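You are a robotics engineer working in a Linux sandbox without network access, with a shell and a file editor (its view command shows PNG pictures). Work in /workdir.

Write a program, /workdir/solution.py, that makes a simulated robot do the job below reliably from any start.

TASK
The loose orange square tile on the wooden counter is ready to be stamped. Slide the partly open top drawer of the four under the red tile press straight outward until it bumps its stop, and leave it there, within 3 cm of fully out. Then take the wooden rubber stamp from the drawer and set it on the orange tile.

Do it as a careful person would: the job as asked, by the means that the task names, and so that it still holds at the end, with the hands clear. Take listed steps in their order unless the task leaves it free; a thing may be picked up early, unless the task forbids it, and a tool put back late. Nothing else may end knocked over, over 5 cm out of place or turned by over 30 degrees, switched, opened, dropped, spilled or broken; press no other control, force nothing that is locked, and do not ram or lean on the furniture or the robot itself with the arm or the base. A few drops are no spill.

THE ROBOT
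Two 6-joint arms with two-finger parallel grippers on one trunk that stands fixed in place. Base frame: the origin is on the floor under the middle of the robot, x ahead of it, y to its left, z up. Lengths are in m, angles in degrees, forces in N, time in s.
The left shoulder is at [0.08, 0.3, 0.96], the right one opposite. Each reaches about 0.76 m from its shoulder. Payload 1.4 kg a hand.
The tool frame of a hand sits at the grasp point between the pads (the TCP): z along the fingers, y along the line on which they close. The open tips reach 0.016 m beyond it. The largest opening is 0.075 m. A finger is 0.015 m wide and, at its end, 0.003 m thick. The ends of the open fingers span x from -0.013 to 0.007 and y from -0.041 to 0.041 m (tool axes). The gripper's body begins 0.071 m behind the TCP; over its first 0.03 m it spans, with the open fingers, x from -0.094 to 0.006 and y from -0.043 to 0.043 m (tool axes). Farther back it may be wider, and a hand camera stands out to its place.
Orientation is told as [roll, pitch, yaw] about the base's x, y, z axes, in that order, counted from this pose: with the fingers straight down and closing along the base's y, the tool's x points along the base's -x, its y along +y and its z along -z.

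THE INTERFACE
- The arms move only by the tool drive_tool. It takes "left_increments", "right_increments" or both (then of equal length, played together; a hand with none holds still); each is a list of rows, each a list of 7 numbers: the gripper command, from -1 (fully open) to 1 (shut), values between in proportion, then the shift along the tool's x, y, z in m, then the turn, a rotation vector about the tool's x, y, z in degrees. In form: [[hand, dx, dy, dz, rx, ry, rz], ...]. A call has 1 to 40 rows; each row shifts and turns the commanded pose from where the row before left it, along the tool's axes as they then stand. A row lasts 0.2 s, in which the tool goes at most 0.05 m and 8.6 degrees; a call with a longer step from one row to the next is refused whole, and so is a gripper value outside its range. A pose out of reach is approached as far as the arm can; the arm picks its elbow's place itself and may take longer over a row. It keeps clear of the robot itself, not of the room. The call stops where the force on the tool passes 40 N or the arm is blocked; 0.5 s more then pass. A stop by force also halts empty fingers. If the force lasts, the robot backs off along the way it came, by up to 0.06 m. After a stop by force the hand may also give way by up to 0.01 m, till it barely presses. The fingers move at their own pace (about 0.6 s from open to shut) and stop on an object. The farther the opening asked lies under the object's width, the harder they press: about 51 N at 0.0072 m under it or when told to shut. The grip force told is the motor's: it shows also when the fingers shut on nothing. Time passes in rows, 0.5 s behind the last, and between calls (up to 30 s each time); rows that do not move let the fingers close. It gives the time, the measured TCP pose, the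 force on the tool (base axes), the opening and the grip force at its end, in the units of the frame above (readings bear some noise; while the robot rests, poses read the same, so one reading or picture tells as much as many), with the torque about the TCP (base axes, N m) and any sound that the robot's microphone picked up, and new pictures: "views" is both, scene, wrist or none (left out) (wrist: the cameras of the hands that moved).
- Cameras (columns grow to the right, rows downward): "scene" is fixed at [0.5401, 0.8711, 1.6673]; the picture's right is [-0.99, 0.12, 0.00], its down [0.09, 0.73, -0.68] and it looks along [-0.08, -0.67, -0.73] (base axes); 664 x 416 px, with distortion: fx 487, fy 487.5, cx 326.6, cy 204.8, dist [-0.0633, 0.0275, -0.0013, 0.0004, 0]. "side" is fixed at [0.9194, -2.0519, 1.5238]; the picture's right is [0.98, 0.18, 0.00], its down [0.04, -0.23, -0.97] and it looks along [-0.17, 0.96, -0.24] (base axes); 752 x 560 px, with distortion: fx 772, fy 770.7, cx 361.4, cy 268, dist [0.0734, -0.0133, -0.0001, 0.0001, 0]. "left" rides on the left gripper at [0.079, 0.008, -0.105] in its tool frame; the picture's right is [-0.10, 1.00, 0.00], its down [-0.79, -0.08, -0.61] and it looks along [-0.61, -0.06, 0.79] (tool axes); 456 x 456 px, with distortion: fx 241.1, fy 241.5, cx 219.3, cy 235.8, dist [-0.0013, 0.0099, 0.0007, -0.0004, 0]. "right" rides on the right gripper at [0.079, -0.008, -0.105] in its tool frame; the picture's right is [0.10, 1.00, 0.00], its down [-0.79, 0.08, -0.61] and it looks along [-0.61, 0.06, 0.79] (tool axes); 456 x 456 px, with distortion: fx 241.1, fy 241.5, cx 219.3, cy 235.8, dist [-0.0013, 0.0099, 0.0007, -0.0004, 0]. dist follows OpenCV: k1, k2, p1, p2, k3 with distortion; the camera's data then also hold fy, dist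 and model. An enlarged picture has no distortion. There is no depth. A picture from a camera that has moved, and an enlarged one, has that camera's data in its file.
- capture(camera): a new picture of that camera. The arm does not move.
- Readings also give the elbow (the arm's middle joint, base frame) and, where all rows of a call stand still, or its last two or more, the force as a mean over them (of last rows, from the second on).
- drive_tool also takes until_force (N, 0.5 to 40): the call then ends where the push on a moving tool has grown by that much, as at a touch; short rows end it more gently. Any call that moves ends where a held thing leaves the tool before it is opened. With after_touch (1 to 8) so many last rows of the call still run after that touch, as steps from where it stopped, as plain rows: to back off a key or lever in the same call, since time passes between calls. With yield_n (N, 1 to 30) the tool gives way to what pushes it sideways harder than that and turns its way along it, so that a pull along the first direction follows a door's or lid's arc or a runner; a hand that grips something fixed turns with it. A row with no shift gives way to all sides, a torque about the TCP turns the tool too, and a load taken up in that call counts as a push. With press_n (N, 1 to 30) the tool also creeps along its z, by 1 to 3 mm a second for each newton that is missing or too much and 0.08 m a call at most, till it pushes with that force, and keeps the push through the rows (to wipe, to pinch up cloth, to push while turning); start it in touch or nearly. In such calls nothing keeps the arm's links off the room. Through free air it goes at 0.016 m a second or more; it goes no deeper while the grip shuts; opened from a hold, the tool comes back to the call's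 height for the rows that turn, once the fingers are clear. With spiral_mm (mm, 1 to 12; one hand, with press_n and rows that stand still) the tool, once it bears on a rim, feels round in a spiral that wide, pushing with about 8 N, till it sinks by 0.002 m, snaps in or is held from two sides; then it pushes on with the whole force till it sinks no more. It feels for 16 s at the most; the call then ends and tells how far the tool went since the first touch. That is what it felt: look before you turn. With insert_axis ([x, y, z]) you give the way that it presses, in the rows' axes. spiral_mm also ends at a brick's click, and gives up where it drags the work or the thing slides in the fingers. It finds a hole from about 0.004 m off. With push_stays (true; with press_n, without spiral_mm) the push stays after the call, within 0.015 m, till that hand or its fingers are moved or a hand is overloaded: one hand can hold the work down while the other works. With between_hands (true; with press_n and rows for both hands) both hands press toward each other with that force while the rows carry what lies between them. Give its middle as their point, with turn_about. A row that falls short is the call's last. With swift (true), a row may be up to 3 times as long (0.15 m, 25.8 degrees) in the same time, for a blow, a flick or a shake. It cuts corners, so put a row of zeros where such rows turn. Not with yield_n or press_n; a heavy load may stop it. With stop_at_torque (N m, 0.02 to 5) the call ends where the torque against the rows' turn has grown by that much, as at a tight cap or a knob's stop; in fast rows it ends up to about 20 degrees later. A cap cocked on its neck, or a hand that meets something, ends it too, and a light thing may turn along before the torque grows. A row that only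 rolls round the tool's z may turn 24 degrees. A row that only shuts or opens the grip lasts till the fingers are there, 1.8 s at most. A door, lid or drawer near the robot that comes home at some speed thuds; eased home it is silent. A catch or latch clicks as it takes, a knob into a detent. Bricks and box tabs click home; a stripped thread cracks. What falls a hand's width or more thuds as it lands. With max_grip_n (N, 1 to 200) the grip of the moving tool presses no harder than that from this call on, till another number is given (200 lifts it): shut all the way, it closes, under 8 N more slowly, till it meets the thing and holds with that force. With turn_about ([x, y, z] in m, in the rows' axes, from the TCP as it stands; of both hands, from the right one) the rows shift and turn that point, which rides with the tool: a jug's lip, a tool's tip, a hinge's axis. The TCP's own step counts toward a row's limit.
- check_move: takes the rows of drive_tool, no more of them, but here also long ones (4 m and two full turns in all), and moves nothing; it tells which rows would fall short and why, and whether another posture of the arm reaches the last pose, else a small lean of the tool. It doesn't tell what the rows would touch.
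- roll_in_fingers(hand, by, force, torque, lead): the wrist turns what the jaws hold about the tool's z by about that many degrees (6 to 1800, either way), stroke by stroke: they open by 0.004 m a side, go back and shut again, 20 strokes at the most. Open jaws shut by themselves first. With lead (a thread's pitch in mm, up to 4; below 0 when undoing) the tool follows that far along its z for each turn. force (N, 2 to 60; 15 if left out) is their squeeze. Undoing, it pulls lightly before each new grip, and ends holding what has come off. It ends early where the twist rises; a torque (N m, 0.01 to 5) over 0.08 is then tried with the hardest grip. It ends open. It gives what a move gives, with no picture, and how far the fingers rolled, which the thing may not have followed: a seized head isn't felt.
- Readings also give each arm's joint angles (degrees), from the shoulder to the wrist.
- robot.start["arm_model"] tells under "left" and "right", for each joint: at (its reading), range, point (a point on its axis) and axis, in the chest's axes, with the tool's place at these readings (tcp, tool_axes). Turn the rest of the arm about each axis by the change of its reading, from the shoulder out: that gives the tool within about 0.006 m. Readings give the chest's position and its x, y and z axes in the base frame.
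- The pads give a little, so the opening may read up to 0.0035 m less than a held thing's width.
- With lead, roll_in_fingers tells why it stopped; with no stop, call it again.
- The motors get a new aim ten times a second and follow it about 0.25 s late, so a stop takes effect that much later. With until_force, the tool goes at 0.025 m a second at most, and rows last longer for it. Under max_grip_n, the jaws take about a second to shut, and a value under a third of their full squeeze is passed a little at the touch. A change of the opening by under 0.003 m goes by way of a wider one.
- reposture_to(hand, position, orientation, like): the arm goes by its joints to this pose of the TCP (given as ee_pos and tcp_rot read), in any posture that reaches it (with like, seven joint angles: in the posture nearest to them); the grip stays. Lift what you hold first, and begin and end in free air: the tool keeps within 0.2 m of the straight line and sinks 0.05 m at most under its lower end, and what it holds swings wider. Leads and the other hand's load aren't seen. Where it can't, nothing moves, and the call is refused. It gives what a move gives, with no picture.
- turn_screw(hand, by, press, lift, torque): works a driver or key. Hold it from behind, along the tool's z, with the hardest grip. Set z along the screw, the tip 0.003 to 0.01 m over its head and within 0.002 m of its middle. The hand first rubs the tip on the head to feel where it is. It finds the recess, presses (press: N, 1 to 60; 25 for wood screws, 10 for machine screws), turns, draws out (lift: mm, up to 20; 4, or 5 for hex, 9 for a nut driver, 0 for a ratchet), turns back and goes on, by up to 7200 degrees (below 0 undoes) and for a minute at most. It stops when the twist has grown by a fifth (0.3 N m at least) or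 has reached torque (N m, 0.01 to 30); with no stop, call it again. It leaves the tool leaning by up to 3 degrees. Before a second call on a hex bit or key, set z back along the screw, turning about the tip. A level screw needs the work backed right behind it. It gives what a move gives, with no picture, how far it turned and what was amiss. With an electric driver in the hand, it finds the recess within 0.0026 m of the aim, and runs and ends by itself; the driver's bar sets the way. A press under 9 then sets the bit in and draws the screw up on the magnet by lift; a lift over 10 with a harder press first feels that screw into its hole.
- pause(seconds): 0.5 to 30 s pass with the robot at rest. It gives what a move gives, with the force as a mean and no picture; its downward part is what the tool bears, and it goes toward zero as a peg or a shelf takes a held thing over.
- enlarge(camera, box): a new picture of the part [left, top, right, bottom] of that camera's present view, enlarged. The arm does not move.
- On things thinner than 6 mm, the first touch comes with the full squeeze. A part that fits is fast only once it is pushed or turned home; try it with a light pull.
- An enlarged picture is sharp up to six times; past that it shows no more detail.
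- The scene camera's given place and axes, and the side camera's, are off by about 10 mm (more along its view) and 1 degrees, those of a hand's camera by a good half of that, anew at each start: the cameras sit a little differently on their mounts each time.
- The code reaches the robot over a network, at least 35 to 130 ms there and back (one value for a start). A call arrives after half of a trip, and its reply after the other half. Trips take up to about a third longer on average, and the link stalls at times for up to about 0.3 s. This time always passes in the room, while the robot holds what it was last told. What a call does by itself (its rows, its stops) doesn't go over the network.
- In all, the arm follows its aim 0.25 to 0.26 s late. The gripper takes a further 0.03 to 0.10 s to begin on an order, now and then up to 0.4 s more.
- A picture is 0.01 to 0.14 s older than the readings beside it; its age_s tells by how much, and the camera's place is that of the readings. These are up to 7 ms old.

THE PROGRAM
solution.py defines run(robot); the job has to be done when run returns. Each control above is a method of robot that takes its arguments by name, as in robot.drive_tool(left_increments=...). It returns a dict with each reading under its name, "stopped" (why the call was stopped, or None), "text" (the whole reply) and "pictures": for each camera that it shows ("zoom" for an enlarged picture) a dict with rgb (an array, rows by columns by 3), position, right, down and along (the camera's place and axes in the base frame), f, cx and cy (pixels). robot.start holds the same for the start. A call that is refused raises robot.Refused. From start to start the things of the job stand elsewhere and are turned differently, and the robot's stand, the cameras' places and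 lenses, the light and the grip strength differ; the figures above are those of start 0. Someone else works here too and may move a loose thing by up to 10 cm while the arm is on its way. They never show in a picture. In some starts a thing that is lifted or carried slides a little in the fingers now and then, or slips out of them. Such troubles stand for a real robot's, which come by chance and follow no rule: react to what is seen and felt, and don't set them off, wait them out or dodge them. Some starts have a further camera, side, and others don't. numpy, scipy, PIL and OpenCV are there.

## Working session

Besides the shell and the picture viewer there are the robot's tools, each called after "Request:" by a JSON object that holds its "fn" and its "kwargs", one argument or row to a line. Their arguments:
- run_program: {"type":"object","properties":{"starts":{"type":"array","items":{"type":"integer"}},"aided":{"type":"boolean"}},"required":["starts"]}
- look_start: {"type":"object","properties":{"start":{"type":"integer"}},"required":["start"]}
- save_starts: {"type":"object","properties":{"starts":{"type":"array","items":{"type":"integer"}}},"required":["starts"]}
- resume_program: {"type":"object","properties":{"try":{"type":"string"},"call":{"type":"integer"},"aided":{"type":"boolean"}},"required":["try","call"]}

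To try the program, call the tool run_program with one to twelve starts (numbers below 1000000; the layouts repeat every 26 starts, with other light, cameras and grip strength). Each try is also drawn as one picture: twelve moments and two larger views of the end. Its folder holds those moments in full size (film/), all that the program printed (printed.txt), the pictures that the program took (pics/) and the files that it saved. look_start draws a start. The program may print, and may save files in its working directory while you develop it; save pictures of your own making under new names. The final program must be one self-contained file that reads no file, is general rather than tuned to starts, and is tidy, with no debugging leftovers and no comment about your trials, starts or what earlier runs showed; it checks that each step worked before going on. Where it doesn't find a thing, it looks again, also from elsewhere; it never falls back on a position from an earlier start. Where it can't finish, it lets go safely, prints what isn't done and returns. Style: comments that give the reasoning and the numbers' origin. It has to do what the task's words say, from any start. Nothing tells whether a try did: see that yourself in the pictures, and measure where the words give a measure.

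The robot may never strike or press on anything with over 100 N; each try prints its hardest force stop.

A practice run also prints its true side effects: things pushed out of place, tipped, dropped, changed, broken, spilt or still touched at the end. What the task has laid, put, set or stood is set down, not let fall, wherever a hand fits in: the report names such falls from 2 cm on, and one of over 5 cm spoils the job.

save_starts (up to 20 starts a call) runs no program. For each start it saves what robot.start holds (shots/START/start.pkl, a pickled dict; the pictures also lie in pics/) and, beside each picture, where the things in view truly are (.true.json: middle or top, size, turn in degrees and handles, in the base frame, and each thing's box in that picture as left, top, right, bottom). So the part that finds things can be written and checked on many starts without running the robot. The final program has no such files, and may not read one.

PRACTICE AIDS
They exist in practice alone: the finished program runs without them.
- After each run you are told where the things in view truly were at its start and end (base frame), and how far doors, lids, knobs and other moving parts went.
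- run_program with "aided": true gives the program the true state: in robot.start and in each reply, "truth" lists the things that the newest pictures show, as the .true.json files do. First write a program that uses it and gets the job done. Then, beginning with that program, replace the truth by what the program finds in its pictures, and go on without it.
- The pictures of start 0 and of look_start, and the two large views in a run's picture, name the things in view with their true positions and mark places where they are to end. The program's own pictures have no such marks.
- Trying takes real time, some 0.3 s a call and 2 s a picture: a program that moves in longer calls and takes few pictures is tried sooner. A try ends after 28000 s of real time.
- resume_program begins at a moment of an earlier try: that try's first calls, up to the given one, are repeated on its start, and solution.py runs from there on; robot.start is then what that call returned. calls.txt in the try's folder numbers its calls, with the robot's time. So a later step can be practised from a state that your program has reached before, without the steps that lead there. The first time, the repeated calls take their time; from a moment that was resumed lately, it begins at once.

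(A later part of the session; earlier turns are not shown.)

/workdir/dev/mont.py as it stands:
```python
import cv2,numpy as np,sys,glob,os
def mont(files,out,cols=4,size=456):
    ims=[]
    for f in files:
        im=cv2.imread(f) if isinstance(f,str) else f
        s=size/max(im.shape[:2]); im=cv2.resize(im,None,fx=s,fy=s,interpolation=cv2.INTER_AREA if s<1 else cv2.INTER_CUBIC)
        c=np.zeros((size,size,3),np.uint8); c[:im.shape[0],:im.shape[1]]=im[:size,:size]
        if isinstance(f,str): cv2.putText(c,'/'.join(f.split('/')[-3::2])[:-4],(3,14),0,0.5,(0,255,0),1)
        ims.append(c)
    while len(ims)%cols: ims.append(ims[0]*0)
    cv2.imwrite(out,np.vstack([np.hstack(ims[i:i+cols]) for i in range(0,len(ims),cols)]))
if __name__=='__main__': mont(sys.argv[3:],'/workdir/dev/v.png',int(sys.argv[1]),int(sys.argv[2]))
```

```bash
cd /workdir && cat src/c_arm.py src/d_plan.py
```

```text
# -------------------------------------------------------------------------------------------- arms

JOINTS = [0, 1, 3, 4, 5, 6]     # the third of the seven readings belongs to no joint
FULL_WIDTH = 0.075
# Friction leaves the joints 0.15, 0.8, 0.4, 0.4, 0.3 and 0.3 degrees behind their command, as
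# measured in free moves. Three quarters of that is commanded ahead, which can't overshoot.
LAG = 0.75 * np.radians([0.15, 0.8, 0.4, 0.4, 0.3, 0.3])
# The usual size of an arm's errors, from many pictures: six joint offsets, a turn of the camera on
# the hand and a shift of the whole arm.
USUAL_ERRORS = np.r_[np.radians([0.7, 0.3, 0.2, 2.2, 1.8, 2.4, 0.4, 0.4, 0.2]), [0.006] * 3]


def angle_about(axis, start, end):
    return np.arctan2(np.cross(start, end) @ axis,
                      (start * end).sum(-1) - (start @ axis) * (end @ axis))


class Chain:
    """An arm's kinematics as the robot tells them, in the base frame, for many poses at once."""

    def __init__(self, start, hand):
        model = start['arm_model'][hand]
        chest, place = np.array(start['chest axes']).T, np.array(start['chest position'])
        self.zero = np.radians(model['at'])[JOINTS]
        self.low, self.high = np.radians(model['range'])[JOINTS].T
        self.points = np.array(model['point'])[JOINTS] @ chest.T + place
        self.axes = unit(np.array(model['axis'])[JOINTS] @ chest.T)
        self.tcp = chest @ model['tcp'] + place
        self.tool = turn(turn_of(chest @ np.array(model['tool_axes']).T))
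        last, along = self.points[5], self.axes[5]
        self.wrist = last + along * ((self.points[4] - last) @ along)

    def forward(self, joints):
        """The tool's position and axes, and where the joints are."""
        axes, shift, places = np.eye(3), np.zeros(joints.shape[:-1] + (3,)), []
        for i, point in enumerate(self.points):
            places.append(axes @ point + shift)
            axes = axes @ about(self.axes[i], joints[..., i] - self.zero[i])
            shift = places[-1] - axes @ point
        return axes @ self.tcp + shift, axes @ self.tool, np.stack(places, -2)

    def inverse(self, position, axes):
        """Joint angles with the elbow up; a pose too far off gets a straight arm.

        The first joint turns the arm's plane toward the wrist, three parallel joints work in that
        plane, and the last two, whose axes meet at the wrist, swing and roll the tool.
        """
        foot, shoulder, elbow, forearm = self.points[:4]
        across = self.axes[1]
        wrist = position + axes @ (self.tool.T @ (self.wrist - self.tcp)) - foot
        first = angle_about(self.axes[0], self.wrist - foot, wrist)
        back = about(self.axes[0], -first)
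        wrist, axes = rotate(back, wrist) + foot, back @ axes
        pitch = angle_about(across, self.wrist - forearm, axes[..., 2])
        reach = wrist - about(across, pitch) @ (self.wrist - forearm) - shoulder
        upper, lower = elbow - shoulder, forearm - elbow
        cosine = length(reach) ** 2 - upper @ upper - lower @ lower
        cosine = np.clip(cosine / (2 * length(upper) * length(lower)), -1, 1)
        bend = np.arccos(cosine) - angle_about(across, upper, lower)
        lift = angle_about(across, upper + about(across, bend) @ lower, reach)
        axes = about(across, -pitch) @ axes
        swing = angle_about(self.axes[4], self.tool[:, 2], axes[..., 2])
        axes = about(self.axes[4], -swing) @ axes
        roll = angle_about(self.axes[5], self.tool[:, 0], axes[..., 0])
        joints = self.zero + np.stack([first, lift, bend, pitch - lift - bend, swing, roll], -1)
        return (joints + np.pi) % (2 * np.pi) - np.pi

    def margin(self, joints):
        """Degrees to the nearest joint limit. An elbow under 20 degrees adds next to no reach."""
        room = np.degrees(np.minimum(joints - self.low, self.high - joints).min(-1))
        return np.minimum(room, np.degrees(joints[..., 2]) - 20)


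class Arm:
    """One arm with its calibration. Until the furniture is found, poses are in the base frame."""

    def __init__(self, robot, hand):
        self.robot, self.hand = robot, hand
        self.chain = Chain(robot.start, hand)
        self.sightings = []                     # (joint readings, true position, true axes)
        self.misled = False                     # the newest sighting is at odds with the others
        self.set_errors(np.zeros(3), np.zeros(12))
        self.cast = None
        self.load = None                        # the stamp's pose in the tool frame while it is held
        self.grip = -1.0
        self.leaning = np.zeros(6)              # the way each joint last moved
        self.read(robot.start)
        picture = robot.start['pictures'][hand]
        self.first_view = View(picture, self.width)
        tool = Rotation.from_euler('xyz', robot.start[f'{hand}_tcp_rot'], degrees=True).as_matrix()
        tool = tool @ np.diag([-1, 1, -1])
        self.mount = np.subtract(picture['position'], robot.start[f'{hand}_ee_pos']) @ tool
        self.mount_axes = turn(turn_of(
            tool.T @ np.c_[picture['right'], picture['down'], picture['along']]))

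    def read(self, reply):
        self.joints = np.radians(reply[f'{self.hand}_joint angles'])[JOINTS]
        self.width = reply[f'{self.hand}_width']

    def set_errors(self, stand, errors):
        """stand is the robot's x, y and yaw before the furniture; errors are as in USUAL_ERRORS."""
        self.errors = errors
        self.offsets, self.twist = errors[:6], turn(errors[6:9])
        self.base_axes, self.base = about(UP, stand[2]), np.r_[stand[:2], 0] + errors[9:]

    def pose(self, joints=None):
        """Where the tool truly is at these readings, or now."""
        joints = self.joints if joints is None else joints
        position, axes, _ = self.chain.forward(joints + self.offsets)
        return position @ self.base_axes.T + self.base, self.base_axes @ axes @ self.twist

    def solve(self, position, axes):
        """The readings at which the tool truly has this pose."""
        return self.chain.inverse((position - self.base) @ self.base_axes,
                                  self.base_axes.T @ axes @ self.twist.T) - self.offsets

    def bearing(self, point):
        """The azimuth (degrees) in which a point lies from the shoulder."""
        x, y, _ = point - self.base - self.base_axes @ self.chain.points[1]
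        return np.degrees(np.arctan2(y, x))

    def clearance(self, joints, boxes, width=FULL_WIDTH, load=None):
        """For each row of joints, the least distance of forearm, hand and load from the boxes."""
        fingers = both_fingers(FINGER, width).reshape(-1, 3)
        points = [fingers, PALM] + ([STAMP_POINTS @ load[1].T + load[0]] if load else [])
        points = np.vstack([*points, HAND_BALLS[:, :3]])
        radii = np.r_[np.zeros(len(points) - len(HAND_BALLS)), HAND_BALLS[:, 3], [0.042] * 5]
        radii[:len(fingers)][fingers[:, 2] > -0.005] = -0.007      # the tips have to get close
        gaps = []
        for part in np.array_split(joints, len(joints) // 500 + 1):
            position, axes = self.pose(part)
            places = self.chain.forward(part + self.offsets)[2] @ self.base_axes.T + self.base
            # The forearm, and the wrist's motor, which stands out beyond its joint.
            wrist = position + axes @ (self.chain.tool.T @ (self.chain.wrist - self.chain.tcp))
            links = np.stack([*np.linspace(places[:, 2], places[:, 3], 4),
                              1.5 * places[:, 4] - 0.5 * wrist], 1)
            body = np.hstack([position[:, None] + points @ axes.transpose(0, 2, 1), links])
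            body = body.astype(np.float32)
            gaps.append(np.min([(box_distance(body, box) - radii).min(1) for box in boxes], 0))
        return np.concatenate(gaps)

    def drive(self, rows, **options):
        """Play rows of (shift, turn in degrees). Returns why they were stopped, or None."""
        rows = [[self.grip, *map(float, row)] for row in rows]
        for first in range(0, len(rows), 40):
            reply = self.robot.drive_tool(**{f'{self.hand}_increments': rows[first:first + 40]},
                                          views='none', **options)
            self.read(reply)
            if reply['stopped']:
                return reply['stopped']
        return None

    def follow(self, path, step=0.035):
        """Move through rows of joints, easing in and out, by at most step a row.

        The increments are counted from where the arm is and not from its last command, so that
        each move takes out the error which the one before has left.
        """
        path = np.vstack([self.joints, np.clip(path, self.chain.low, self.chain.high)])
        changes = np.diff(path, axis=0)
        knots = np.r_[0, np.cumsum(length(changes) + 1e-9)]
        for count in range(2, 400):
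            marks = knots[-1] * (1 - np.cos(np.linspace(0, np.pi, count + 1))) / 2
            joints = np.array([np.interp(marks, knots, column) for column in path.T]).T
            position, axes, _ = self.chain.forward(joints)
            if (length(np.diff(position, axis=0)).max() < step
                    and length(turn_of(axes[1:] @ axes[:-1].transpose(0, 2, 1))).max() < 3 * step):
                break
        # The lead changes sides within 0.15 degrees of a joint's turning back.
        leanings = [self.leaning]
        for change in np.diff(joints, axis=0):
            leanings.append(np.clip(leanings[-1] + np.clip(change / 0.0013, -1, 1), -1, 1))
        position, axes, _ = self.chain.forward(joints + LAG * np.array(leanings))
        inverse = axes[:-1].transpose(0, 2, 1)
        self.leaning = leanings[-1]
        return self.drive(np.c_[rotate(inverse, np.diff(position, axis=0)),
                                np.degrees(turn_of(inverse @ axes[1:]))])

    def straight(self, position, axes, start=None):
        """Rows of joints, a centimetre or so apart, on the straight way to a pose."""
        start = start or self.pose()
        swing = turn_of(axes @ start[1].T)
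        count = int(max(length(position - start[0]) / 0.012, length(swing) / 0.06)) + 1
        shares = np.arange(1, count + 1)[:, None] / count
        return self.solve(start[0] + shares * (position - start[0]), turn(shares * swing) @ start[1])

    def settle(self, position, axes, tolerance, step=0.012):
        """Go straight to a pose nearby and correct until the tool is within tolerance of it."""
        for _ in range(6):
            stopped = self.follow(self.straight(position, axes), step)
            if stopped or length(self.pose()[0] - position) < tolerance:
                return stopped
        return None

    def slide(self, shift, step, **options):
        """Shift the tool in equal rows with no lead, as the calls that work by force expect."""
        count, before = int(length(shift) / step) + 1, self.joints
        stopped = self.drive([[*(shift @ self.pose()[1] / count), 0, 0, 0]] * count, **options)
        self.leaning = np.clip(self.leaning + (self.joints - before) / 0.0013, -1, 1)
        return stopped

    def touch_down(self):
        """Creep straight down till the hand bears on something with 3 N more than its friction."""
        before = self.joints
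        # 2 s at 16 mm a second or more cover the hover height.
        self.drive(np.zeros((10, 6)), press_n=3, insert_axis=list(map(float, -self.pose()[1][2])))
        self.leaning = np.clip(self.leaning + (self.joints - before) / 0.0013, -1, 1)

    def open_to(self, width):
        """Set the fingers' opening; at 0 they shut with their full force."""
        self.grip = 1 - 2 * width / FULL_WIDTH
        self.drive(np.zeros((3, 6)))

    def picture(self):
        """What the hand's camera shows, with the camera's pose as the calibration expects it."""
        view = View(self.robot.capture(camera=self.hand)['pictures'][self.hand], self.width)
        position, axes = self.pose()
        view.eye, view.axes = position + axes @ self.mount, axes @ self.mount_axes
        return view


def calibrate(arms, stand):
    """Fit the robot's stand and the arms' errors to the sightings. Returns the stand."""
    def misfit(x):
        misses = [x[3:] / np.tile(USUAL_ERRORS, len(arms))]
        for arm, errors in zip(arms, x[3:].reshape(len(arms), -1)):
            arm.set_errors(x[:3], errors)
            if arm.sightings:
                joints, positions, axes = map(np.array, zip(*arm.sightings))
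                position, turned = arm.pose(joints)
                # Sightings agree with such a model to about 2 mm and 0.25 degrees.
                misses += [(position - positions).ravel() / 0.002,
                           turn_of(turned @ axes.transpose(0, 2, 1)).ravel() / 0.0044]
        return np.concatenate(misses)

    x = least_squares(misfit, np.concatenate([stand, *(arm.errors for arm in arms)]),
                      loss='soft_l1', f_scale=2, x_scale=0.01, max_nfev=12).x
    misfit(x)
    # What is left over at the newest sighting is taken out too: the next move starts there.
    for arm in arms:
        if arm.sightings:
            joints, position, axes = arm.sightings[-1]
            shift, twist = position - arm.pose(joints)[0], arm.pose(joints)[1].T @ axes
            arm.base, arm.twist = arm.base + shift, arm.twist @ twist
            arm.misled = length(shift) > 0.015 or length(turn_of(twist)) > np.radians(2)
    return x[:3]


# ---------------------------------------------------------------------------------------- planning

PINCH = np.array([-0.003, 0, 0.004])    # the middle of the pads, in the tool frame
KNOB_WIDTH = 0.05       # fingers this far apart pass the knob by 12 mm and stay slim
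BAR_WIDTH = 0.056       # and this far apart they pass the handle, but not the one below
STAND_OFF = 0.06        # a grip is approached, and left, along the fingers over this distance
HOVER = 0.03            # the stamp is carried this high over the tile


def obstacles(opening, tile):
    boxes = [*furniture_boxes(opening), *PRESS_PARTS]
    if tile:
        half = TILE_SIDE / 2 * np.abs(tile[1][0]).sum()
        boxes.append([*(tile[0][:2, None] + [-half, half]), (COUNTER_Z, TILE_Z)])
    return np.array(boxes)


def between(*stops):
    """Rows of joints at most 3 degrees apart through these rows."""
    return np.vstack([np.linspace(a, b, int(np.abs(b - a).max() / 0.05) + 2)
                      for a, b in zip(stops, stops[1:])])


def plan_route(arm, goal, boxes):
    """A clear way in the joints to goal: direct if that will do, else by one or two stops."""
    def gaps(path):
        return arm.clearance(path, boxes, arm.width, arm.load)

    needed = min(0.025, gaps(np.array([arm.joints, goal])).min() - 0.003)
    position, axes = arm.pose()
    back = arm.solve(position - 0.05 * axes[:, 2] + 0.03 * UP, axes)
    chance = np.random.default_rng(0)
    detours = (arm.joints + goal) / 2 + chance.normal(0, 0.3, (300, 6)) * chance.random((300, 1))
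    detours = detours[(arm.chain.margin(detours) > 2)]
    detours = detours[gaps(detours) > 0.04]
    detours = detours[np.argsort(length(detours - arm.joints) + length(detours - goal))][:40]
    for stops in [[], [back], *([*first, stop] for stop in detours for first in ([], [back]))]:
        path = np.clip(between(arm.joints, *stops, goal), arm.chain.low, arm.chain.high)
        if gaps(path).min() > needed:
            return path
    return None


def viewpoints(arm, target, boxes):
    """Rows of joints from which the camera sees target, the best first, each well apart."""
    azimuth, dip, distance = grid(steps(75, 15), np.arange(35, 86, 10), [0.24, 0.3, 0.36, 0.44]).T
    axes = pointing(arm.bearing(target) + azimuth, dip)
    # The part of the picture that the fingers leave free is centred 15 degrees off the tool's z.
    sight = axes @ [-np.sin(np.radians(15)), 0, np.cos(np.radians(15))]
    eyes = target - distance[:, None] * sight
    joints = arm.solve(eyes - axes @ arm.mount, axes)
    usable = (arm.chain.margin(joints) > 4) & ~hidden(target + 0.01 * UP, eyes, boxes)
    usable[usable] = arm.clearance(joints[usable], boxes, arm.width, arm.load) > 0.04
    cost = np.abs(azimuth) / 30 + np.abs(dip - 65) / 15 + np.abs(distance - 0.3) / 0.06
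    while usable.any():
        best = np.where(usable, cost, np.inf).argmin()
        yield joints[best]
        usable &= length(eyes - eyes[best]) > 0.13


def plan_pull(arm, opening, boxes):
    """The tool's axes and the place along the bar that keep the whole pull well in reach.

    The fingers close across the bar. Returns them with the bar's y, or None.
    """
    dip, skew, roll, y = grid(np.arange(15, 41, 5), steps(20, 10), [90, -90], steps(0.04, 0.02)).T
    axes = pointing(0, dip, roll) @ about(LEFT, np.radians(skew))
    stroke = np.linspace(opening - 0.01, TRAVEL + 0.02, 6)[:, None, None]
    bar = np.c_[0 * y, y, 0 * y + HANDLE_Z] - stroke * INWARD
    joints = arm.solve((bar - axes @ PINCH).reshape(-1, 3), np.tile(axes, (len(stroke), 1, 1)))
    joints = joints.reshape(len(stroke), -1, 6)
    margin = arm.chain.margin(joints).min(0)
    margin[np.abs(np.diff(joints, axis=0)).max((0, 2)) > 1.5] = -1      # a joint would wrap round
    usable = (margin > 3) & (arm.clearance(joints[1], boxes[:len(FIXED_BOXES)], BAR_WIDTH) > 0.02)
    if not usable.any():
        return None
    merit = np.minimum(margin, 20) - 0.2 * np.abs(skew) - 0.1 * np.abs(dip - 25) - 50 * np.abs(y)
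    best = np.where(usable, merit, -np.inf).argmax()
    return axes[best], y[best]


def knob_grip(stamp, axes):
    """Where the tool, with these axes, holds the stamp by the widest part of its knob."""
    return stamp[0] + stamp[1] @ KNOB - axes @ PINCH


def lifted(position, axes):
    """The stamp leaves the way the hand came, which is known to be clear, and a little higher."""
    return position - 0.03 * axes[:, 2] + 0.008 * UP, axes


def holding(load, foot, stamp_axes):
    """The tool's pose that gives the held stamp this pose."""
    axes = stamp_axes @ load[1].T
    return foot - axes @ load[0], axes


def plan_set_down(arm, start, load, spot, boxes):
    """The turns of the upright stamp with which it can be set on spot and left, the best first."""
    stamp_axes = about(UP, np.radians(np.arange(0, 360, 5)))
    position, axes = holding(load, spot, stamp_axes)
    joints = [arm.solve(position + shift, axes)
              for shift in (0, HOVER * UP, -STAND_OFF * axes[..., 2])]
    margin = np.min([arm.chain.margin(one) for one in joints], 0)
    usable = np.flatnonzero(margin > 2)
    if not len(usable):
        return []
    gap = np.min([arm.clearance(one[usable], boxes, KNOB_WIDTH) for one in joints], 0)
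    merit = 500 * np.minimum(gap, 0.03) + np.minimum(margin[usable], 10)
    merit -= 4 * length(joints[1][usable] - start)
    order = np.argsort(-merit)
    return list(stamp_axes[usable[order][gap[order] > 0.01]])


def plan_carry(arm, start, load, spot, boxes):
    """A way from the joints start to just over spot, or None.

    The stamp comes out from under the counter first, then rises, and crosses the counter low. So
    it is never far over the drawer or the counter, and never over the floor.
    """
    position, axes = arm.pose(start)
    foot, stamp_axes = position + axes @ load[0], axes @ load[1]
    needed = min(0.012, arm.clearance(start[None], boxes, 2 * KNOB_RADIUS, load)[0] - 0.003)
    for goal_axes in plan_set_down(arm, start, load, spot, boxes)[:6]:
        hover = holding(load, spot + HOVER * UP, goal_axes)
        swing = turn_of(goal_axes @ stamp_axes.T)
        for out, share, extra in grid([0.07, 0.11, 0.15], [0.6, 0.2, 1], [0, 0.03]):
            rising = foot[2] < spot[2] - 0.05
            front = np.r_[min(foot[0], -out) if rising else foot[0], foot[1:]]
            above = np.r_[front[:2], max(spot[2] + HOVER, foot[2]) + extra]
            if rising:
                above[1] += share * (np.clip(spot[1], -0.16, 0.16) - foot[1])
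            stops = [holding(load, front, stamp_axes),
                     holding(load, above, turn(share * swing) @ stamp_axes), hover]
            stops = np.clip([arm.solve(*stop) for stop in stops],
                            arm.chain.low + 0.02, arm.chain.high - 0.02)
            path = between(start, *stops)
            # The stamp is never tipped by more than it has to be to stand it up.
            tilt = np.arccos(np.clip((arm.pose(path)[1] @ load[1])[:, 2, 2], -1, 1))
            if (tilt.max() < tilt[0] + 0.4
                    and arm.clearance(path, boxes, 2 * KNOB_RADIUS, load).min() > needed):
                return path
    return None


def knob_grips(arm, stamp, boxes):
    """Tool axes with which the knob can be approached and gripped, the best first.

    The gripper's body stands out 94 mm on one side and the camera 100 mm on the other. Under the
    counter's edge that often leaves only grips with the camera on top and the fingers closing on
    a slant, so all directions are tried.
    """
    grips = pointing(*grid(np.arange(0, 360, 5), np.arange(20, 86, 5), np.arange(0, 360, 7.5)).T)
    slant = np.degrees(np.arcsin(np.abs(grips[:, 2, 1])))
    axes, slant = stamp[1] @ grips[slant < 35], slant[slant < 35]
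    position = knob_grip(stamp, axes)
    joints = [arm.solve(position - back * axes[..., 2], axes) for back in (0, STAND_OFF)]
    margin = np.min([arm.chain.margin(one) for one in joints], 0)
    usable = np.flatnonzero((margin > 2) & (length(joints[0] - joints[1]) < 1.5))
    if not len(usable):
        return []
    gap = np.min([arm.clearance(one[usable], boxes, KNOB_WIDTH) for one in joints], 0)
    # A millimetre of room, up to 22, is worth as much as 2.5 degrees less slant.
    merit = 1000 * np.minimum(gap, 0.022) + 0.5 * np.minimum(margin[usable], 10) - 0.4 * slant[usable]
    order = np.argsort(-merit)
    return axes[usable[order][gap[order] > 0.006]]


def plan_grip(arm, stamp, spot, boxes):
    """The best tool axes on the knob from which the stamp can be stood on spot, or None."""
    tried = set()
    for axes in knob_grips(arm, stamp, boxes):
        position = knob_grip(stamp, axes)
        load = (stamp[0] - position) @ axes, axes.T @ stamp[1]
        # Grips that differ only by a turn about the knob are all set down the same way.
        kind = tuple(np.round(load[1][:, 2], 2))
        if kind not in tried:
            tried.add(kind)
            if plan_carry(arm, arm.solve(*lifted(position, axes)), load, spot, boxes) is not None:
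                return axes
    return None
```

```bash
cd /workdir && cat src/e_job.py; cat dev/tail.py
```

```text
# ----------------------------------------------------------------------------------------- the job

CLEAR_FIT = 0.33        # edges that lie right have a mean strength of 0.45 or more, others 0.2
SMALL_TURNS = turn(grid(*[steps(0.04, 0.01)] * 3))
LARGE_TURNS = turn(grid(*[steps(0.16, 0.027)] * 3))      # an uncalibrated hand can be 7 degrees off


def first(plans):
    return next((plan for plan in plans if plan is not None), None)


class Job:
    def __init__(self, robot):
        self.left, self.right = self.arms = Arm(robot, 'left'), Arm(robot, 'right')
        self.stand = None           # the robot's x, y and yaw, once the furniture is found
        self.opening = TRAVEL / 4   # a partly open drawer, until it is measured
        self.bumped = False
        self.tile = self.stamp = None
        self.taken_from = None      # the pose from which the held stamp was taken
        self.trail = []             # the left arm's joints since then
        self.left_to_do = 'the drawer is not out at its stop and the stamp is not on the tile'

    @property
    def boxes(self):
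        return obstacles(self.opening, self.tile)

    # ------------------------------------------------------------------------------------ looking

    def note(self, arm, view):
        """Add the hand's pose, as this view shows it, to the calibration, if it fits the rest."""
        axes = view.axes @ arm.mount_axes.T
        arm.sightings.append((arm.joints, view.eye - axes @ arm.mount, axes))
        self.stand = calibrate(self.arms, self.stand)
        if not arm.misled or len(arm.sightings) < 3:
            return True
        arm.sightings.pop()
        self.stand = calibrate(self.arms, self.stand)
        return False

    def look(self, arm, measure=False):
        """Take a picture and find the camera's pose in it; with measure, the drawer's opening too.

        A picture with too few edges in it keeps the pose that the calibration expects.
        """
        view = arm.picture()
        view.mask_hand(arm.mount, arm.mount_axes)
        expected = view.eye, view.axes
        if arm.sightings:
            view.axes = room_axes(view, view.axes, SMALL_TURNS, 0.015)
        else:
            view.axes = room_axes(view, view.axes, LARGE_TURNS, 0.06)
            view.eye = search_eye(view, [view.eye])[1]
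        view.opening = None
        if measure and fit_edges(view, FIXED_EDGES, furniture_boxes(self.opening), 0.006) > CLEAR_FIT:
            view.opening = find_opening(view, np.arange(0, TRAVEL + 0.03, 0.002))
            self.opening = self.opening if view.opening is None else view.opening
        boxes = furniture_boxes(self.opening)
        if not (fit_edges(view, furniture_edges(self.opening), boxes, 0.006) > CLEAR_FIT
                and self.note(arm, view)):
            view.eye, view.axes = expected
        if arm.cast is None:
            arm.cast = colour_cast(view, boxes)
        if arm.cast is not None:
            view.cast = arm.cast
        return view

    def go(self, arm, goal):
        """Move by a clear way to the joints goal. Returns whether the arm got there."""
        boxes = self.boxes
        if self.stamp and not arm.load:
            points = STAMP_POINTS @ self.stamp[1].T + self.stamp[0]
            boxes = np.vstack([boxes, [np.c_[points.min(0), points.max(0)]]])
        path = plan_route(arm, goal, boxes)
        return path is not None and not arm.follow(path)

    def views_of(self, arm, targets, rounds=3, **options):
        """Pictures of each target in turn, each round from elsewhere."""
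        places = [viewpoints(arm, np.array(target), self.boxes) for target in targets]
        for _ in range(rounds):
            for place in places:
                goal = next(place, None)
                if goal is not None and self.go(arm, goal):
                    yield self.look(arm, **options)

    def find_furniture(self):
        """Raise both hands and look ahead, then further to either side, till the drawers show."""
        for arm in self.arms:
            position, axes = arm.pose()
            # Straight up and a little back: the hands start level with the counter.
            arm.follow(arm.straight(position + [-0.03, 0, 0.12], axes))
        for side in (0, 25, -25, -50):
            # The left camera looks down on a counter; the right one, lower, across at its front.
            self.left.follow(self.left.solve(np.array([0.42, 0.3, 1.1]), pointing(side - 5, 52)))
            self.right.follow(self.right.solve(np.array([0.42, -0.2, 1]), pointing(side + 35, 48)))
            for arm in self.arms:
                arm.mount = find_mount([arm.first_view, arm.picture()], arm.mount, arm.mount_axes)
            if any(self.recognise(arm) for arm in (self.right, self.left)):
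                return
        raise Unfinished('the drawers under the press were not found')

    def recognise(self, arm):
        """Search this hand's picture for the furniture, wherever it stands and however turned."""
        view = arm.picture()
        view.mask_hand(arm.mount, arm.mount_axes)
        eye, axes = view.eye, view.axes
        tilts = turn(grid(steps(0.135, 0.027), steps(0.135, 0.027), [0]))
        turns = about(UP, steps(np.pi / 4, 0.027))[:, None] @ tilts
        upright = room_axes(view, axes, turns.reshape(-1, 3, 3), np.inf)
        # Edges fix the turn only up to quarter turns; the camera faces the front in two of them.
        cells = grid(np.arange(-0.85, -0.1, 0.1), np.arange(-0.65, 0.7, 0.1), [eye[2]])
        found = []
        for view.axes in about(UP, np.arange(4) * np.pi / 2) @ upright:
            if view.axes[0, 2] > 0:
                found.append((*search_eye(view, cells), view.axes))
        _, view.eye, view.axes = max(found, key=lambda one: one[0])
        if fit_edges(view, FIXED_EDGES, furniture_boxes(self.opening), 0.006) < CLEAR_FIT:
            return False
        yaw = turn_of(view.axes @ axes.T)[2]
        self.stand = np.r_[(view.eye - about(UP, yaw) @ eye)[:2], yaw]
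        self.note(arm, view)
        return True

    def measure_drawer(self):
        """Measure the opening with the right camera, from where it is or else from elsewhere."""
        if self.look(self.right, measure=True).opening is None:
            front = [(FACE_X - self.opening, 0, HANDLE_Z + 0.08)]
            if all(view.opening is None for view in self.views_of(self.right, front, measure=True)):
                raise Unfinished('the top drawer was not found')

    def spot_tile(self, view):
        tile = find_tile(view, furniture_boxes(self.opening))
        self.tile = tile or self.tile
        return tile is not None

    def spot_stamp(self, view):
        stamp = find_stamp(view, self.opening, self.tile, self.stamp)
        self.stamp = stamp or self.stamp
        return stamp is not None

    def seek_tile(self):
        """Look where the tile was last seen, then along the counter."""
        targets = [self.tile[0]] if self.tile else []
        targets += [(0.12, y, TILE_Z) for y in (0.18, -0.05)] + [(0.3, 0.2, TILE_Z)]
        if not any(self.spot_tile(view) for view in self.views_of(self.left, targets)):
            raise Unfinished('the orange tile was not found')

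    def seek_stamp(self):
        """Look where the stamp was last seen, then all over the drawer and on the counter."""
        targets = [self.stamp[0] + 0.02 * UP] if self.stamp else []
        targets += [(x, y, FLOOR_Z + 0.02) for x in (-0.06, -0.25) for y in (0.1, -0.1)]
        targets += [(0.1, y, TILE_Z) for y in (0.2, -0.05)]
        for view in self.views_of(self.left, targets):
            tile_seen = self.spot_tile(view)
            if self.spot_stamp(view):
                if self.stamp[0][2] > COUNTER_Z - 0.02 and not tile_seen:
                    self.seek_tile()
                return
        raise Unfinished('the stamp was not found')

    # --------------------------------------------------------------------------------- the drawer

    def drawer_is_out(self):
        """The stop has been felt, and the drawer is seen within half of the 3 cm that are allowed."""
        return self.bumped and self.opening > TRAVEL - 0.015

    def open_drawer(self):
        for _ in range(4):
            if self.drawer_is_out():
                return
            if self.grip_handle():
                self.pull()
            self.release_handle()
            self.rest_right_hand()
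            self.measure_drawer()
        if not self.drawer_is_out():
            raise Unfinished('the drawer would not come out')

    def grip_handle(self):
        arm = self.right
        plan = plan_pull(arm, self.opening, self.boxes)
        if plan is None:
            raise Unfinished("the drawer's handle is out of reach")
        axes, y = plan

        def short_of_bar(distance):
            return [-self.opening, y, HANDLE_Z] - axes @ (PINCH + distance * UP)

        arm.open_to(BAR_WIDTH)
        if not self.go(arm, arm.solve(short_of_bar(0.13), axes)):
            return False
        self.look(arm, measure=True)
        if arm.settle(short_of_bar(STAND_OFF), axes, 0.01, 0.025):
            return False
        self.look(arm)
        if arm.settle(short_of_bar(0.02), axes, 0.006) or arm.settle(short_of_bar(0), axes, 0.003):
            return False
        arm.open_to(0)
        return 0.007 < arm.width < 0.018        # the bar is 12 mm thick

    def pull(self):
        """Pull briskly, giving way sideways, to 25 mm short of the stop; then creep up to it."""
        arm = self.right
        start = arm.pose()[0][0] + self.opening
        if TRAVEL - self.opening > 0.03:
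            arm.slide((self.opening + 0.025 - TRAVEL) * INWARD, 0.015, yield_n=8)
        for _ in range(4):
            self.opening = start - arm.pose()[0][0]
            if self.opening < TRAVEL - 0.06 or arm.width < 0.007:
                return
            # 15 N is more than the runners and the joints' friction take.
            stopped = arm.slide(-0.04 * INWARD, 0.002, until_force=15)
            self.opening = start - arm.pose()[0][0]
            if stopped and arm.width > 0.007 and self.opening > TRAVEL - 0.01:
                self.bumped = True
                return

    def release_handle(self):
        arm = self.right
        arm.open_to(BAR_WIDTH)
        position, axes = arm.pose()
        clear = position - 0.045 * axes[:, 2]
        arm.follow(np.vstack([arm.straight(clear, axes),
                              arm.straight(clear + 0.12 * UP, axes, (clear, axes))]), 0.025)
        arm.grip = -1.0

    def rest_right_hand(self):
        """By its shoulder it is out of the left arm's way and looks into the drawer."""
        arm = self.right
        rest = arm.base + arm.base_axes @ (arm.chain.points[1] + [0.28, -0.03, 0.12])
        x, y, _ = -self.opening / 3 * INWARD - rest
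        if not self.go(arm, arm.solve(rest, pointing(np.degrees(np.arctan2(y, x)) - 15, 55))):
            raise Unfinished('the right hand could not leave the drawer')

    # ---------------------------------------------------------------------------------- the stamp

    def stamp_is_set(self):
        """Standing, with its whole foot on the tile."""
        foot, axes = self.stamp
        return (axes[2, 2] > 0.9 and abs(foot[2] - TILE_Z) < 0.015
                and min(inside_tile(foot + axes @ corner, self.tile) for corner in STAMP_BLOCK) > 0)

    def spots(self):
        """Where the stamp may stand: in the tile's middle or, at full stretch, nearer the robot.

        It stays wholly on the tile up to 26 mm from the middle.
        """
        away = about(UP, np.radians(self.left.bearing(self.tile[0]))) @ INWARD
        return [self.tile[0] - shift * away for shift in (0, 0.012, 0.022)]

    def move_stamp(self):
        self.spot_stamp(self.look(self.right))
        if self.tile is None:
            self.seek_tile()
        self.seek_stamp()
        for _ in range(8):
            if self.stamp_is_set():
                return
            if self.close_in() and self.take_knob():
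                spot = self.carry()
                if spot is not None:
                    axes = self.stamp[1]
                    self.lower((spot, turn(np.cross(axes[:, 2], UP)) @ axes))
                self.put_back()
            self.leave_stamp()
            self.seek_stamp()
        if not self.stamp_is_set():
            raise Unfinished('the stamp would not stay on the tile')

    def close_in(self):
        """Bring the pads round the knob, with a look at each stage: the stamp may be moved."""
        arm = self.left
        arm.open_to(KNOB_WIDTH)
        for _ in range(4):
            planned = self.stamp
            # The last of the spots is kept in reserve for a stamp that shifts in the fingers.
            axes = first(plan_grip(arm, planned, spot, self.boxes) for spot in self.spots()[:-1])
            if axes is None:
                raise Unfinished('the stamp is out of reach')
            if not self.go(arm, arm.solve(knob_grip(planned, axes) - STAND_OFF * axes[:, 2], axes)):
                return False
            for distance in (0.03, 0):
                if not self.spot_stamp(self.look(arm)):
                    return False
                if length(knob_grip(self.stamp, axes) - knob_grip(planned, axes)) > 0.012:
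                    break
                target = knob_grip(self.stamp, axes) - distance * axes[:, 2]
                if arm.settle(target, axes, 0.002 + distance / 15):
                    return False
            else:
                return True
        return False

    def take_knob(self):
        arm = self.left
        position, axes = arm.pose()
        arm.open_to(0)
        if not 0.015 < arm.width < 0.034:       # the knob is 26 mm thick
            return False
        arm.load = (self.stamp[0] - position) @ axes, axes.T @ self.stamp[1]
        self.taken_from, self.trail = self.stamp, []
        self.haul(arm.straight(*lifted(position, axes)), 0.01)
        return arm.load is not None

    def haul(self, path, step):
        """Move with the stamp, then see how it sits in the fingers. Returns if the tile shows."""
        arm = self.left
        arm.follow(path, step)
        self.trail += list(path[:length(path - arm.joints).argmin() + 1])
        if not self.still_held():
            return False
        view = self.look(arm)
        tile_seen = self.spot_tile(view)
        position, axes = arm.pose()
        self.stamp = follow_held_stamp(view, (position + axes @ arm.load[0], axes @ arm.load[1]),
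                                       axes[:, 1], self.opening, self.tile)
        arm.load = (self.stamp[0] - position) @ axes, axes.T @ self.stamp[1]
        return tile_seen

    def still_held(self):
        """If the fingers have shut, the stamp is taken to have fallen on what is beneath them."""
        arm = self.left
        if not arm.load:
            return False
        arm.open_to(0)
        if arm.width < 0.008:
            x, y, z = arm.pose()[0]
            self.stamp = np.array([x, y, COUNTER_Z if x > 0 and z > COUNTER_Z else FLOOR_Z]), np.eye(3)
            arm.load = None
        return arm.load is not None

    def carry(self):
        """Bring the stamp upright just over a spot on the tile. Returns the spot, or None."""
        arm = self.left
        # A tile that doesn't show may have been moved; it is looked for from higher up, all round.
        lookouts = [np.array([x, y, 0.05]) for x, y in
                    ((-0.07, 0), (0, 0.07), (0, -0.07), (0.07, 0), (-0.1, 0.1), (-0.1, -0.1))]
        sighted = False
        for attempt in range(5):
            for spot in self.spots():
                path = plan_carry(arm, arm.joints, arm.load, spot, self.boxes)
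                if path is not None:
                    break
            else:
                return None
            aimed_at = self.tile[0]
            sighted = self.haul(path, 0.025) or sighted
            # Let go at a tilt of up to 30 degrees, it would still settle on its foot.
            upright = self.stamp[1][2, 2] > np.cos(np.radians(10 + 3 * attempt))
            if arm.load and sighted and upright and length(self.tile[0] - aimed_at) < 0.02:
                return spot + self.tile[0] - aimed_at
            while arm.load and not sighted and lookouts:
                path = plan_carry(arm, arm.joints, arm.load, spot + lookouts.pop(0), self.boxes)
                sighted = path is not None and self.haul(path, 0.025)
            if not arm.load or not sighted:
                return None
        return None

    def put_back(self):
        """Take a stamp that is still in the hand back the way it came, and set it down there."""
        arm = self.left
        if arm.load:
            arm.follow(np.array(self.trail[::-1])[:-2], 0.025)
        if self.still_held():
            self.lower(self.taken_from)

    def lower(self, stamp):
        """Bring the held stamp down to this pose, till it rests on what is beneath it."""
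        arm = self.left
        position, axes = holding(arm.load, *stamp)
        arm.settle(position + 0.012 * UP, axes, 0.004, 0.008)
        if self.still_held():
            arm.touch_down()
        if self.still_held():
            self.stamp, arm.load = stamp, None

    def leave_stamp(self):
        """Open the left hand and draw it back along the fingers, as far as that is clear."""
        arm = self.left
        arm.open_to(KNOB_WIDTH)
        position, axes = arm.pose()
        path = arm.straight(position - STAND_OFF * axes[:, 2], axes)
        gaps = arm.clearance(np.vstack([arm.joints, path]), self.boxes, KNOB_WIDTH)
        clear = np.logical_and.accumulate(gaps[1:] > min(gaps[0] - 0.003, 0.005))
        if clear.any():
            arm.follow(path[clear], 0.012)
        arm.grip = -1.0

    def run(self):
        self.find_furniture()
        self.measure_drawer()
        self.spot_tile(self.look(self.left))
        self.open_drawer()
        self.left_to_do = 'the stamp is not on the tile'
        self.move_stamp()
        self.left_to_do = 'the drawer has come off its stop'
        self.measure_drawer()
        self.open_drawer()

    def let_go(self):
        """Leave nothing in the hands, and the hands clear of what they held."""
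        self.put_back()
        if self.left.grip > -1:
            self.leave_stamp()
        if self.right.grip > -1:
            self.release_handle()


def run(robot):
    job = Job(robot)
    try:
        job.run()
        print('The drawer is out at its stop and the stamp stands on the tile.')
    except (Unfinished, robot.Refused) as trouble:
        print(f'Not done: {job.left_to_do}, because {trouble}.')
        with suppress(robot.Refused):
            job.let_go()


# ---- development hooks
import pickle as _pk, time as _tm, functools as _ft, traceback as _tb
np.set_printoptions(precision=3,suppress=True,linewidth=220)
_LOG=[]; _T=[0.]; _depth=[0]; _TRUE={}
def _dbg(*a):
    with open('dbg.txt','a') as f: print('%5.1f'%_T[0],' '*_depth[0],*a,file=f)
class _Rob:
    def __init__(s,r): s.r=r; s.start=r.start; s.Refused=r.Refused; s.n=0; s.see(r.start)
    def see(s,r):
        t=r.get('truth',[]); t=t['things'] if isinstance(t,dict) else t
        for x in t: _TRUE[x['name']]=x
        if 'o' not in _TRUE and 'top counter drawer' in _TRUE:
            d=_TRUE['top counter drawer']; _TRUE['o']=np.array([*(np.array(d['handles'][0][:2])+d['now']*2**-.5),0])
    def __getattr__(s,k):
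        def f(**kw):
            r=getattr(s.r,k)(**kw); s.n+=1; _T[0]=r.get('time_s',_T[0]); s.see(r); s.last=r if k!='capture' else getattr(s,'last',None)
            if r.get('stopped'): _dbg('STOP call',s.n,r['stopped'][:150],[r[h+'_force'] for h in('left','right') if h+'_increments' in kw])
            if 'sound' in r['text'] or 'heard' in r['text']: _dbg('SOUND',[l for l in r['text'].split('\n') if 'sound' in l or 'heard' in l])
            return r
        return f
_C45=about(UP,np.pi/4)
def _true(name):
    x=_TRUE.get(name)
    return '' if x is None or 'o' not in _TRUE else 'TRUE %s yaw %s tilt %s'%((np.array(x['centre'])-_TRUE['o'])@_C45,x['yaw']-45,x['tilt'])
def _ang(R):
    az=np.degrees(np.arctan2(R[1,2],R[0,2])); dip=np.degrees(-np.arcsin(R[2,2])); r=np.degrees(turn_of(pointing(az,dip).T@R)[2]); return 'az %.0f dip %.0f roll %.0f slant %.0f'%(az,dip,r,np.degrees(np.arcsin(R[2,1])))
def _st(p): return None if p is None else 'mid %s tilt %.0f yaw %.0f'%(p[0]+p[1][:,2]*.0355,np.degrees(np.arccos(min(1,p[1][2,2]))),np.degrees(np.arctan2(p[1][1,0],p[1][0,0])))
def _wrap(owner,name,say,before=False):
    f=owner[name] if isinstance(owner,dict) else getattr(owner,name)
    def g(*a,**k):
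        if before: _dbg('>',name); _depth[0]+=1
        t=_tm.process_time()
        try: r=f(*a,**k)
        finally: _depth[0]-=before
        s=say(r,*a,**k); t=_tm.process_time()-t
        if s is not None: _dbg(name,s,'(%.1fs)'%t if t>1 else '')
        return r
    owner.__setitem__(name,g) if isinstance(owner,dict) else setattr(owner,name,g)
_G=globals(); _S={}
_wrap(_G,'fit_edges',lambda r,*a,**k:_S.__setitem__('fit',r))
_wrap(StampMatch,'fit',lambda r,*a,**k:_S.__setitem__('ov',max(_S.get('ov',0),r[0])))
_pic=Arm.picture
def _picture(s):
    v=_pic(s); v.exp=(v.eye,v.axes); v.call=s.robot.n; return v
Arm.picture=_picture
def _look(v,job,arm,**k):
    _LOG.append(dict(call=v.call,hand=arm.hand,view={a:(b.astype(np.uint8) if a=='free' else b) for a,b in vars(v).items()},opening=job.opening,tile=job.tile,stamp=job.stamp,load=arm.load,pose=arm.pose(),true=dict(_TRUE),mount=(arm.mount,arm.mount_axes)))
    return '%s #%d fit %.2f d %s mm %.1f deg op %s'%(arm.hand[0],v.call,_S['fit'],((v.eye-v.exp[0])*1000).round().astype(int),np.degrees(length(turn_of(v.axes@v.exp[1].T))),'%.3f'%v.opening if v.opening is not None else '')
_wrap(Job,'look',_look)
_wrap(Job,'recognise',lambda r,j,a:'%s %s fit %.2f'%(r,j.stand,_S['fit']))
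_wrap(Job,'spot_stamp',lambda r,j,v:'%s ov %.2f %s %s'%(r,_S.pop('ov',0),_st(j.stamp) if r else '',_true('rubber stamp')))
_wrap(Job,'spot_tile',lambda r,j,v:'%s %s'%(j.tile[0],_true('terracotta tile')) if r else 'no')
_wrap(Job,'haul',lambda r,j,*a:'tile %s w %.4f ov %.2f %s %s'%(r,j.left.width,_S.pop('ov',0),_st(j.stamp),_true('rubber stamp')))
_wrap(_G,'plan_carry',lambda r,a,*x:'None' if r is None and a.load else None)
_wrap(Arm,'touch_down',lambda r,a:'-> %s F %s %s | %s'%(a.pose()[0],a.robot.last['left_force'],_true('rubber stamp'),a.robot.last['text'][:100].replace('\n',' ')))
_wrap(Job,'note',lambda r,*a:None if r else 'REJECTED')
_wrap(Job,'go',lambda r,j,a,g:None if r else 'FAILED')
_wrap(_G,'plan_pull',lambda r,*a:r and '%s y %.2f'%(_ang(r[0]),r[1]))
_wrap(_G,'plan_grip',lambda r,a,s,sp,b,**k:'None' if r is None else '%s gap %.3f q %s'%(_ang(r),a.clearance(a.solve(knob_grip(s,r),r)[None],b,KNOB_WIDTH)[0],np.degrees(a.solve(knob_grip(s,r),r)).round()))
_wrap(Arm,'settle',lambda r,a,p,R,*x:'%s err %s mm %.1f deg'%(a.hand[0],((a.pose()[0]-p)*1000).round(1),np.degrees(length(turn_of(a.pose()[1]@R.T)))))
_wrap(Arm,'slide',lambda r,a,s,*x,**k:'%s %s -> %s F %s'%(a.hand[0],s,a.pose()[0],a.robot.last[a.hand+'_force']))
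_wrap(Arm,'open_to',lambda r,a,w:'%s %.4f at %s %s'%(a.hand[0],a.width,a.pose()[0],_ang(a.pose()[1])) if w==0 and not a.load else None)
for _n in ('find_furniture','grip_handle','pull','release_handle','seek_stamp','seek_tile','close_in','carry','put_back','lower','leave_stamp'):
    _wrap(Job,_n,lambda r,*a,**k:None,True)
_run=run
def run(robot):
    try: _run(_Rob(robot))
    except Exception: _dbg(_tb.format_exc()); raise
    finally: _pk.dump(_LOG,open('log.pkl','wb'))
```

```bash
cd /workdir && cat dev/lg.py dev/w8.py; cat runs/012_start31/dbg.txt | cut -c1-170 | head -50; sed -n 38,56p runs/012_start31/calls.txt | cut -c1-260; ls runs/012_start31 runs/012_start31/pics
```

```text
import pickle,sys,glob,numpy as np,cv2
sys.path.insert(0,'/workdir/dev')
G={}
exec(''.join(open(f'/workdir/src/{n}.py').read() for n in('a_geometry','b_vision','c_arm','d_plan')),G)
globals().update({k:v for k,v in G.items() if not k.startswith('__')})
from mont import mont
np.set_printoptions(precision=3,suppress=True,linewidth=200)
C45=about(UP,np.pi/4)
def load(run):
    L=pickle.load(open(f'/workdir/runs/{run}/log.pkl','rb'))
    for e in L:
        v=View.__new__(View); v.__dict__.update(e['view']); v.free=v.free.astype(np.float32); e['v']=v; e['run']=run
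    return {e['call']:e for e in L}
def true(e,name):
    x=e['true'].get(name)
    if x is None or 'o' not in e['true']: return None
    return (np.array(x['centre'])-e['true']['o'])@C45, x['yaw']-45, x['tilt']
def bgr(v): return np.ascontiguousarray(v.rgb[...,::-1])
from w6 import *
ims=[]
for a in sys.argv[1:]:
    run,cs=a.split(':'); L=load(run)
    for c in map(int,cs.split(',')):
        e=L[c]; v=e['v']; im=bgr(v).copy()
        for ed in furniture_edges(e['opening']):
            p=np.linspace(*ed,60); p=p[v.sees(p,furniture_boxes(e['opening']))]
            for q in v.project(p): cv2.circle(im,tuple(q.round().astype(int)),0,(0,255,0))
        ims.append(im); n=len(ims); print(run,c,v.eye,test(e,ims))
        if len(ims)==n: ims.append(im*0)
mont(ims,'v.png',4,456)
  0.0  > find_furniture
 10.0   recognise True [-0.571  0.398 -0.818] fit 0.63 (2.0s)
 10.0  look r #8 fit 0.64 d [ 0 -1  1] mm 0.1 deg op 0.096 
 10.0  look l #9 fit 0.51 d [-12   0  -1] mm 4.0 deg op  
 10.0  spot_tile [0.163 0.213 0.921] TRUE [0.158 0.216 0.915] yaw 85.0 tilt 0 
 10.0  > grip_handle
 10.0   plan_pull az 0 dip 25 roll 90 slant 65 y -0.04 
 21.0   look r #12 fit 0.66 d [-6 -1  0] mm 0.1 deg op 0.100 
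 23.2   settle r err [ 0.6 -0.4  2.5] mm 0.8 deg 
 23.2   look r #14 fit 0.67 d [0 0 0] mm 0.5 deg op  
 25.4   settle r err [0.1 1.2 0.3] mm 0.4 deg 
 26.4   settle r err [ 0.3 -0.   0.4] mm 0.3 deg 
 27.9   open_to r 0.0117 at [-0.103 -0.037  0.798] az -0 dip 25 roll 90 slant 65 
 27.9  > pull
 33.5   slide r [-0.35 -0.   -0.  ] -> [-0.454 -0.035  0.796] F [2.5, 4.0, -4.0] 
 38.2   STOP call 19 stopped in row 21 (right hand): the force on the tool changed by as much as was asked; the commanded pose now lies on the row's line, as far along as
 38.2   slide r [-0.04 -0.   -0.  ] -> [-0.481 -0.034  0.796] F [1.2, 0.7, 0.7] 
 38.2  > release_handle
 48.1  look r #23 fit 0.62 d [ 1 -4  1] mm 0.5 deg op 0.474 
 48.1  look r #24 fit 0.62 d [0 0 0] mm 0.0 deg op  
 48.1  spot_stamp True ov 0.86 mid [-0.08   0.016  0.794] tilt 0 yaw 168 TRUE [-0.085  0.015  0.795] yaw -15.0 tilt 0 
 48.1  > seek_stamp
 52.8   look l #26 fit 0.64 d [2 4 4] mm 0.6 deg op  
 52.8   spot_tile no 
 52.8   spot_stamp True ov 0.93 mid [-0.085  0.013  0.794] tilt 0 yaw 165 TRUE [-0.085  0.015  0.795] yaw -15.0 tilt 0 
 52.8  > close_in
 55.4   plan_grip az -50 dip 45 roll -0 slant 0 gap 0.034 q [ 24.  54.  73.  12. 103.  13.] 
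 57.9   look l #29 fit 0.68 d [-2  5  0] mm 0.6 deg op  
 57.9   spot_stamp True ov 0.89 mid [-0.086  0.015  0.794] tilt 0 yaw 165 TRUE [-0.085  0.015  0.795] yaw -15.0 tilt 0 
 60.9   settle l err [ 0.8 -0.2  0.4] mm 0.3 deg 
 60.9   look l #32 fit 0.67 d [-2  1  0] mm 0.4 deg op  
 60.9   spot_stamp True ov 0.89 mid [-0.087  0.018  0.794] tilt 0 yaw 165 TRUE [-0.085  0.015  0.795] yaw -15.0 tilt 0 
 63.0   settle l err [ 0.1 -0.5 -0.3] mm 0.2 deg 
 64.4  open_to l 0.0251 at [-0.09   0.021  0.815] az -50 dip 45 roll -0 slant -0 
 67.3  look l #37 fit 0.66 d [ 2 -1 -1] mm 0.2 deg op  
 67.3  spot_tile no 
 67.3  haul tile False w 0.0251 ov 0.91 mid [-0.098  0.036  0.816] tilt 1 yaw 165 TRUE [-0.096  0.033  0.817] yaw -15.0 tilt 2 (1.0s)
 67.3  > carry
 76.7   look l #40 fit 0.50 d [-3 -7 -3] mm 0.3 deg op  
 76.7   spot_tile [0.158 0.214 0.921] TRUE [0.158 0.216 0.915] yaw 85.0 tilt 0 
 76.7   haul tile True w 0.0251 ov 0.74 mid [0.158 0.207 0.984] tilt 1 yaw 180 TRUE [0.155 0.212 0.989] yaw 0.0 tilt 1 (1.1s)
 76.7  > lower
 79.2   settle l err [-0.1 -2.  -3. ] mm 0.2 deg 
 83.0   touch_down -> [0.155 0.215 0.972] F [6.8, 0.9, 3.1] TRUE [0.157 0.217 0.957] yaw 0.0 tilt 0 | time_s: 83.0 left_ee_pos: [0.6407, 0.4037, 0.9668] left_tcp_rot: [0.
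 84.2  > put_back
 84.2  > leave_stamp
 87.8  > seek_stamp
 89.6   note REJECTED 
 89.6   look l #48 fit 0.65 d [0 0 0] mm 0.0 deg op  
 89.6   spot_tile no 
38 75.4 s drive_tool
39 76.7 s drive_tool
40 76.7 s capture
41 79.2 s drive_tool
42 80.4 s drive_tool
43 83.0 s drive_tool
44 84.2 s drive_tool
45 85.6 s drive_tool
46 87.8 s drive_tool
47 89.6 s drive_tool
48 89.7 s capture
49 92.0 s drive_tool
50 92.0 s capture
51 94.2 s drive_tool
52 97.5 s drive_tool
53 97.6 s capture
54 101.8 s drive_tool
55 101.8 s capture
56 104.0 s drive_tool
runs/012_start31:
calls.txt
dbg.txt
film
film.png
log.pkl
pics
printed.txt
solution.py

runs/012_start31/pics:
000_left.json
000_left.png
000_right.json
000_right.png
000_scene.json
000_scene.png
000_side.json
000_side.png
006_left.json
006_left.png
007_right.json
007_right.png
008_right.json
008_right.png
009_right.json
009_right.png
011_left.json
011_left.png
015_right.json
015_right.png
017_right.json
017_right.png
030_right.json
030_right.png
031_right.json
031_right.png
033_left.json
033_left.png
037_left.json
037_left.png
041_left.json
041_left.png
047_left.json
047_left.png
051_left.json
051_left.png
061_left.json
061_left.png
063_left.json
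063_left.png
067_left.json
067_left.png
069_left.json
069_left.png
072_left.json
072_left.png
074_left.json
074_left.png
076_left.json
076_left.png
082_left.json
082_left.png
086_left.json
086_left.png
096_left.json
096_left.png
097_right.json
097_right.png
```

```bash
cd /workdir && grep -h -A0 -E "touch_down|REJECTED" runs/012_*/dbg.txt | cut -c1-130; grep -c REJECTED runs/01[12]_*/dbg.txt
```

```text
 94.9   touch_down -> [0.157 0.224 0.991] F [5.0, -1.6, 4.2] TRUE [0.159 0.226 0.957] yaw 20.0 tilt 0 | time_s: 94.9 left_ee_pos: 
--
 85.1   touch_down -> [0.103 0.225 0.97 ] F [5.7, -1.5, 3.1] TRUE [0.11  0.23  0.957] yaw -104.0 tilt 0 | time_s: 85.1 left_ee_pos
--
 81.4   touch_down -> [0.122 0.211 0.973] F [3.7, 0.3, 3.5] TRUE [0.126 0.214 0.957] yaw 65.0 tilt 4 | time_s: 81.4 left_ee_pos: [
--
 83.0   touch_down -> [0.155 0.215 0.972] F [6.8, 0.9, 3.1] TRUE [0.157 0.217 0.957] yaw 0.0 tilt 0 | time_s: 83.0 left_ee_pos: [0
--
 89.6   note REJECTED 
--
 92.0    note REJECTED 
--
124.2   touch_down -> [0.16  0.23  0.973] F [10.7, 6.7, 3.7] TRUE [0.16  0.216 0.957] yaw 4.0 tilt 1 | time_s: 124.2 left_ee_pos: 
--
 79.8   touch_down -> [0.122 0.23  0.975] F [4.4, 0.4, 2.2] TRUE [0.126 0.229 0.957] yaw 3.0 tilt 1 | time_s: 79.8 left_ee_pos: [0
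--
 87.0   touch_down -> [0.145 0.223 0.974] F [8.5, 1.6, 2.7] TRUE [0.153 0.221 0.957] yaw -9.0 tilt 1 | time_s: 87.0 left_ee_pos: [
runs/011_start11/dbg.txt:0
runs/011_start15/dbg.txt:0
runs/011_start2/dbg.txt:0
runs/011_start25/dbg.txt:0
runs/011_start4/dbg.txt:0
runs/011_start8/dbg.txt:0
runs/012_start26/dbg.txt:0
runs/012_start27/dbg.txt:0
runs/012_start29/dbg.txt:0
runs/012_start31/dbg.txt:2
runs/012_start32/dbg.txt:0
runs/012_start41/dbg.txt:0
```

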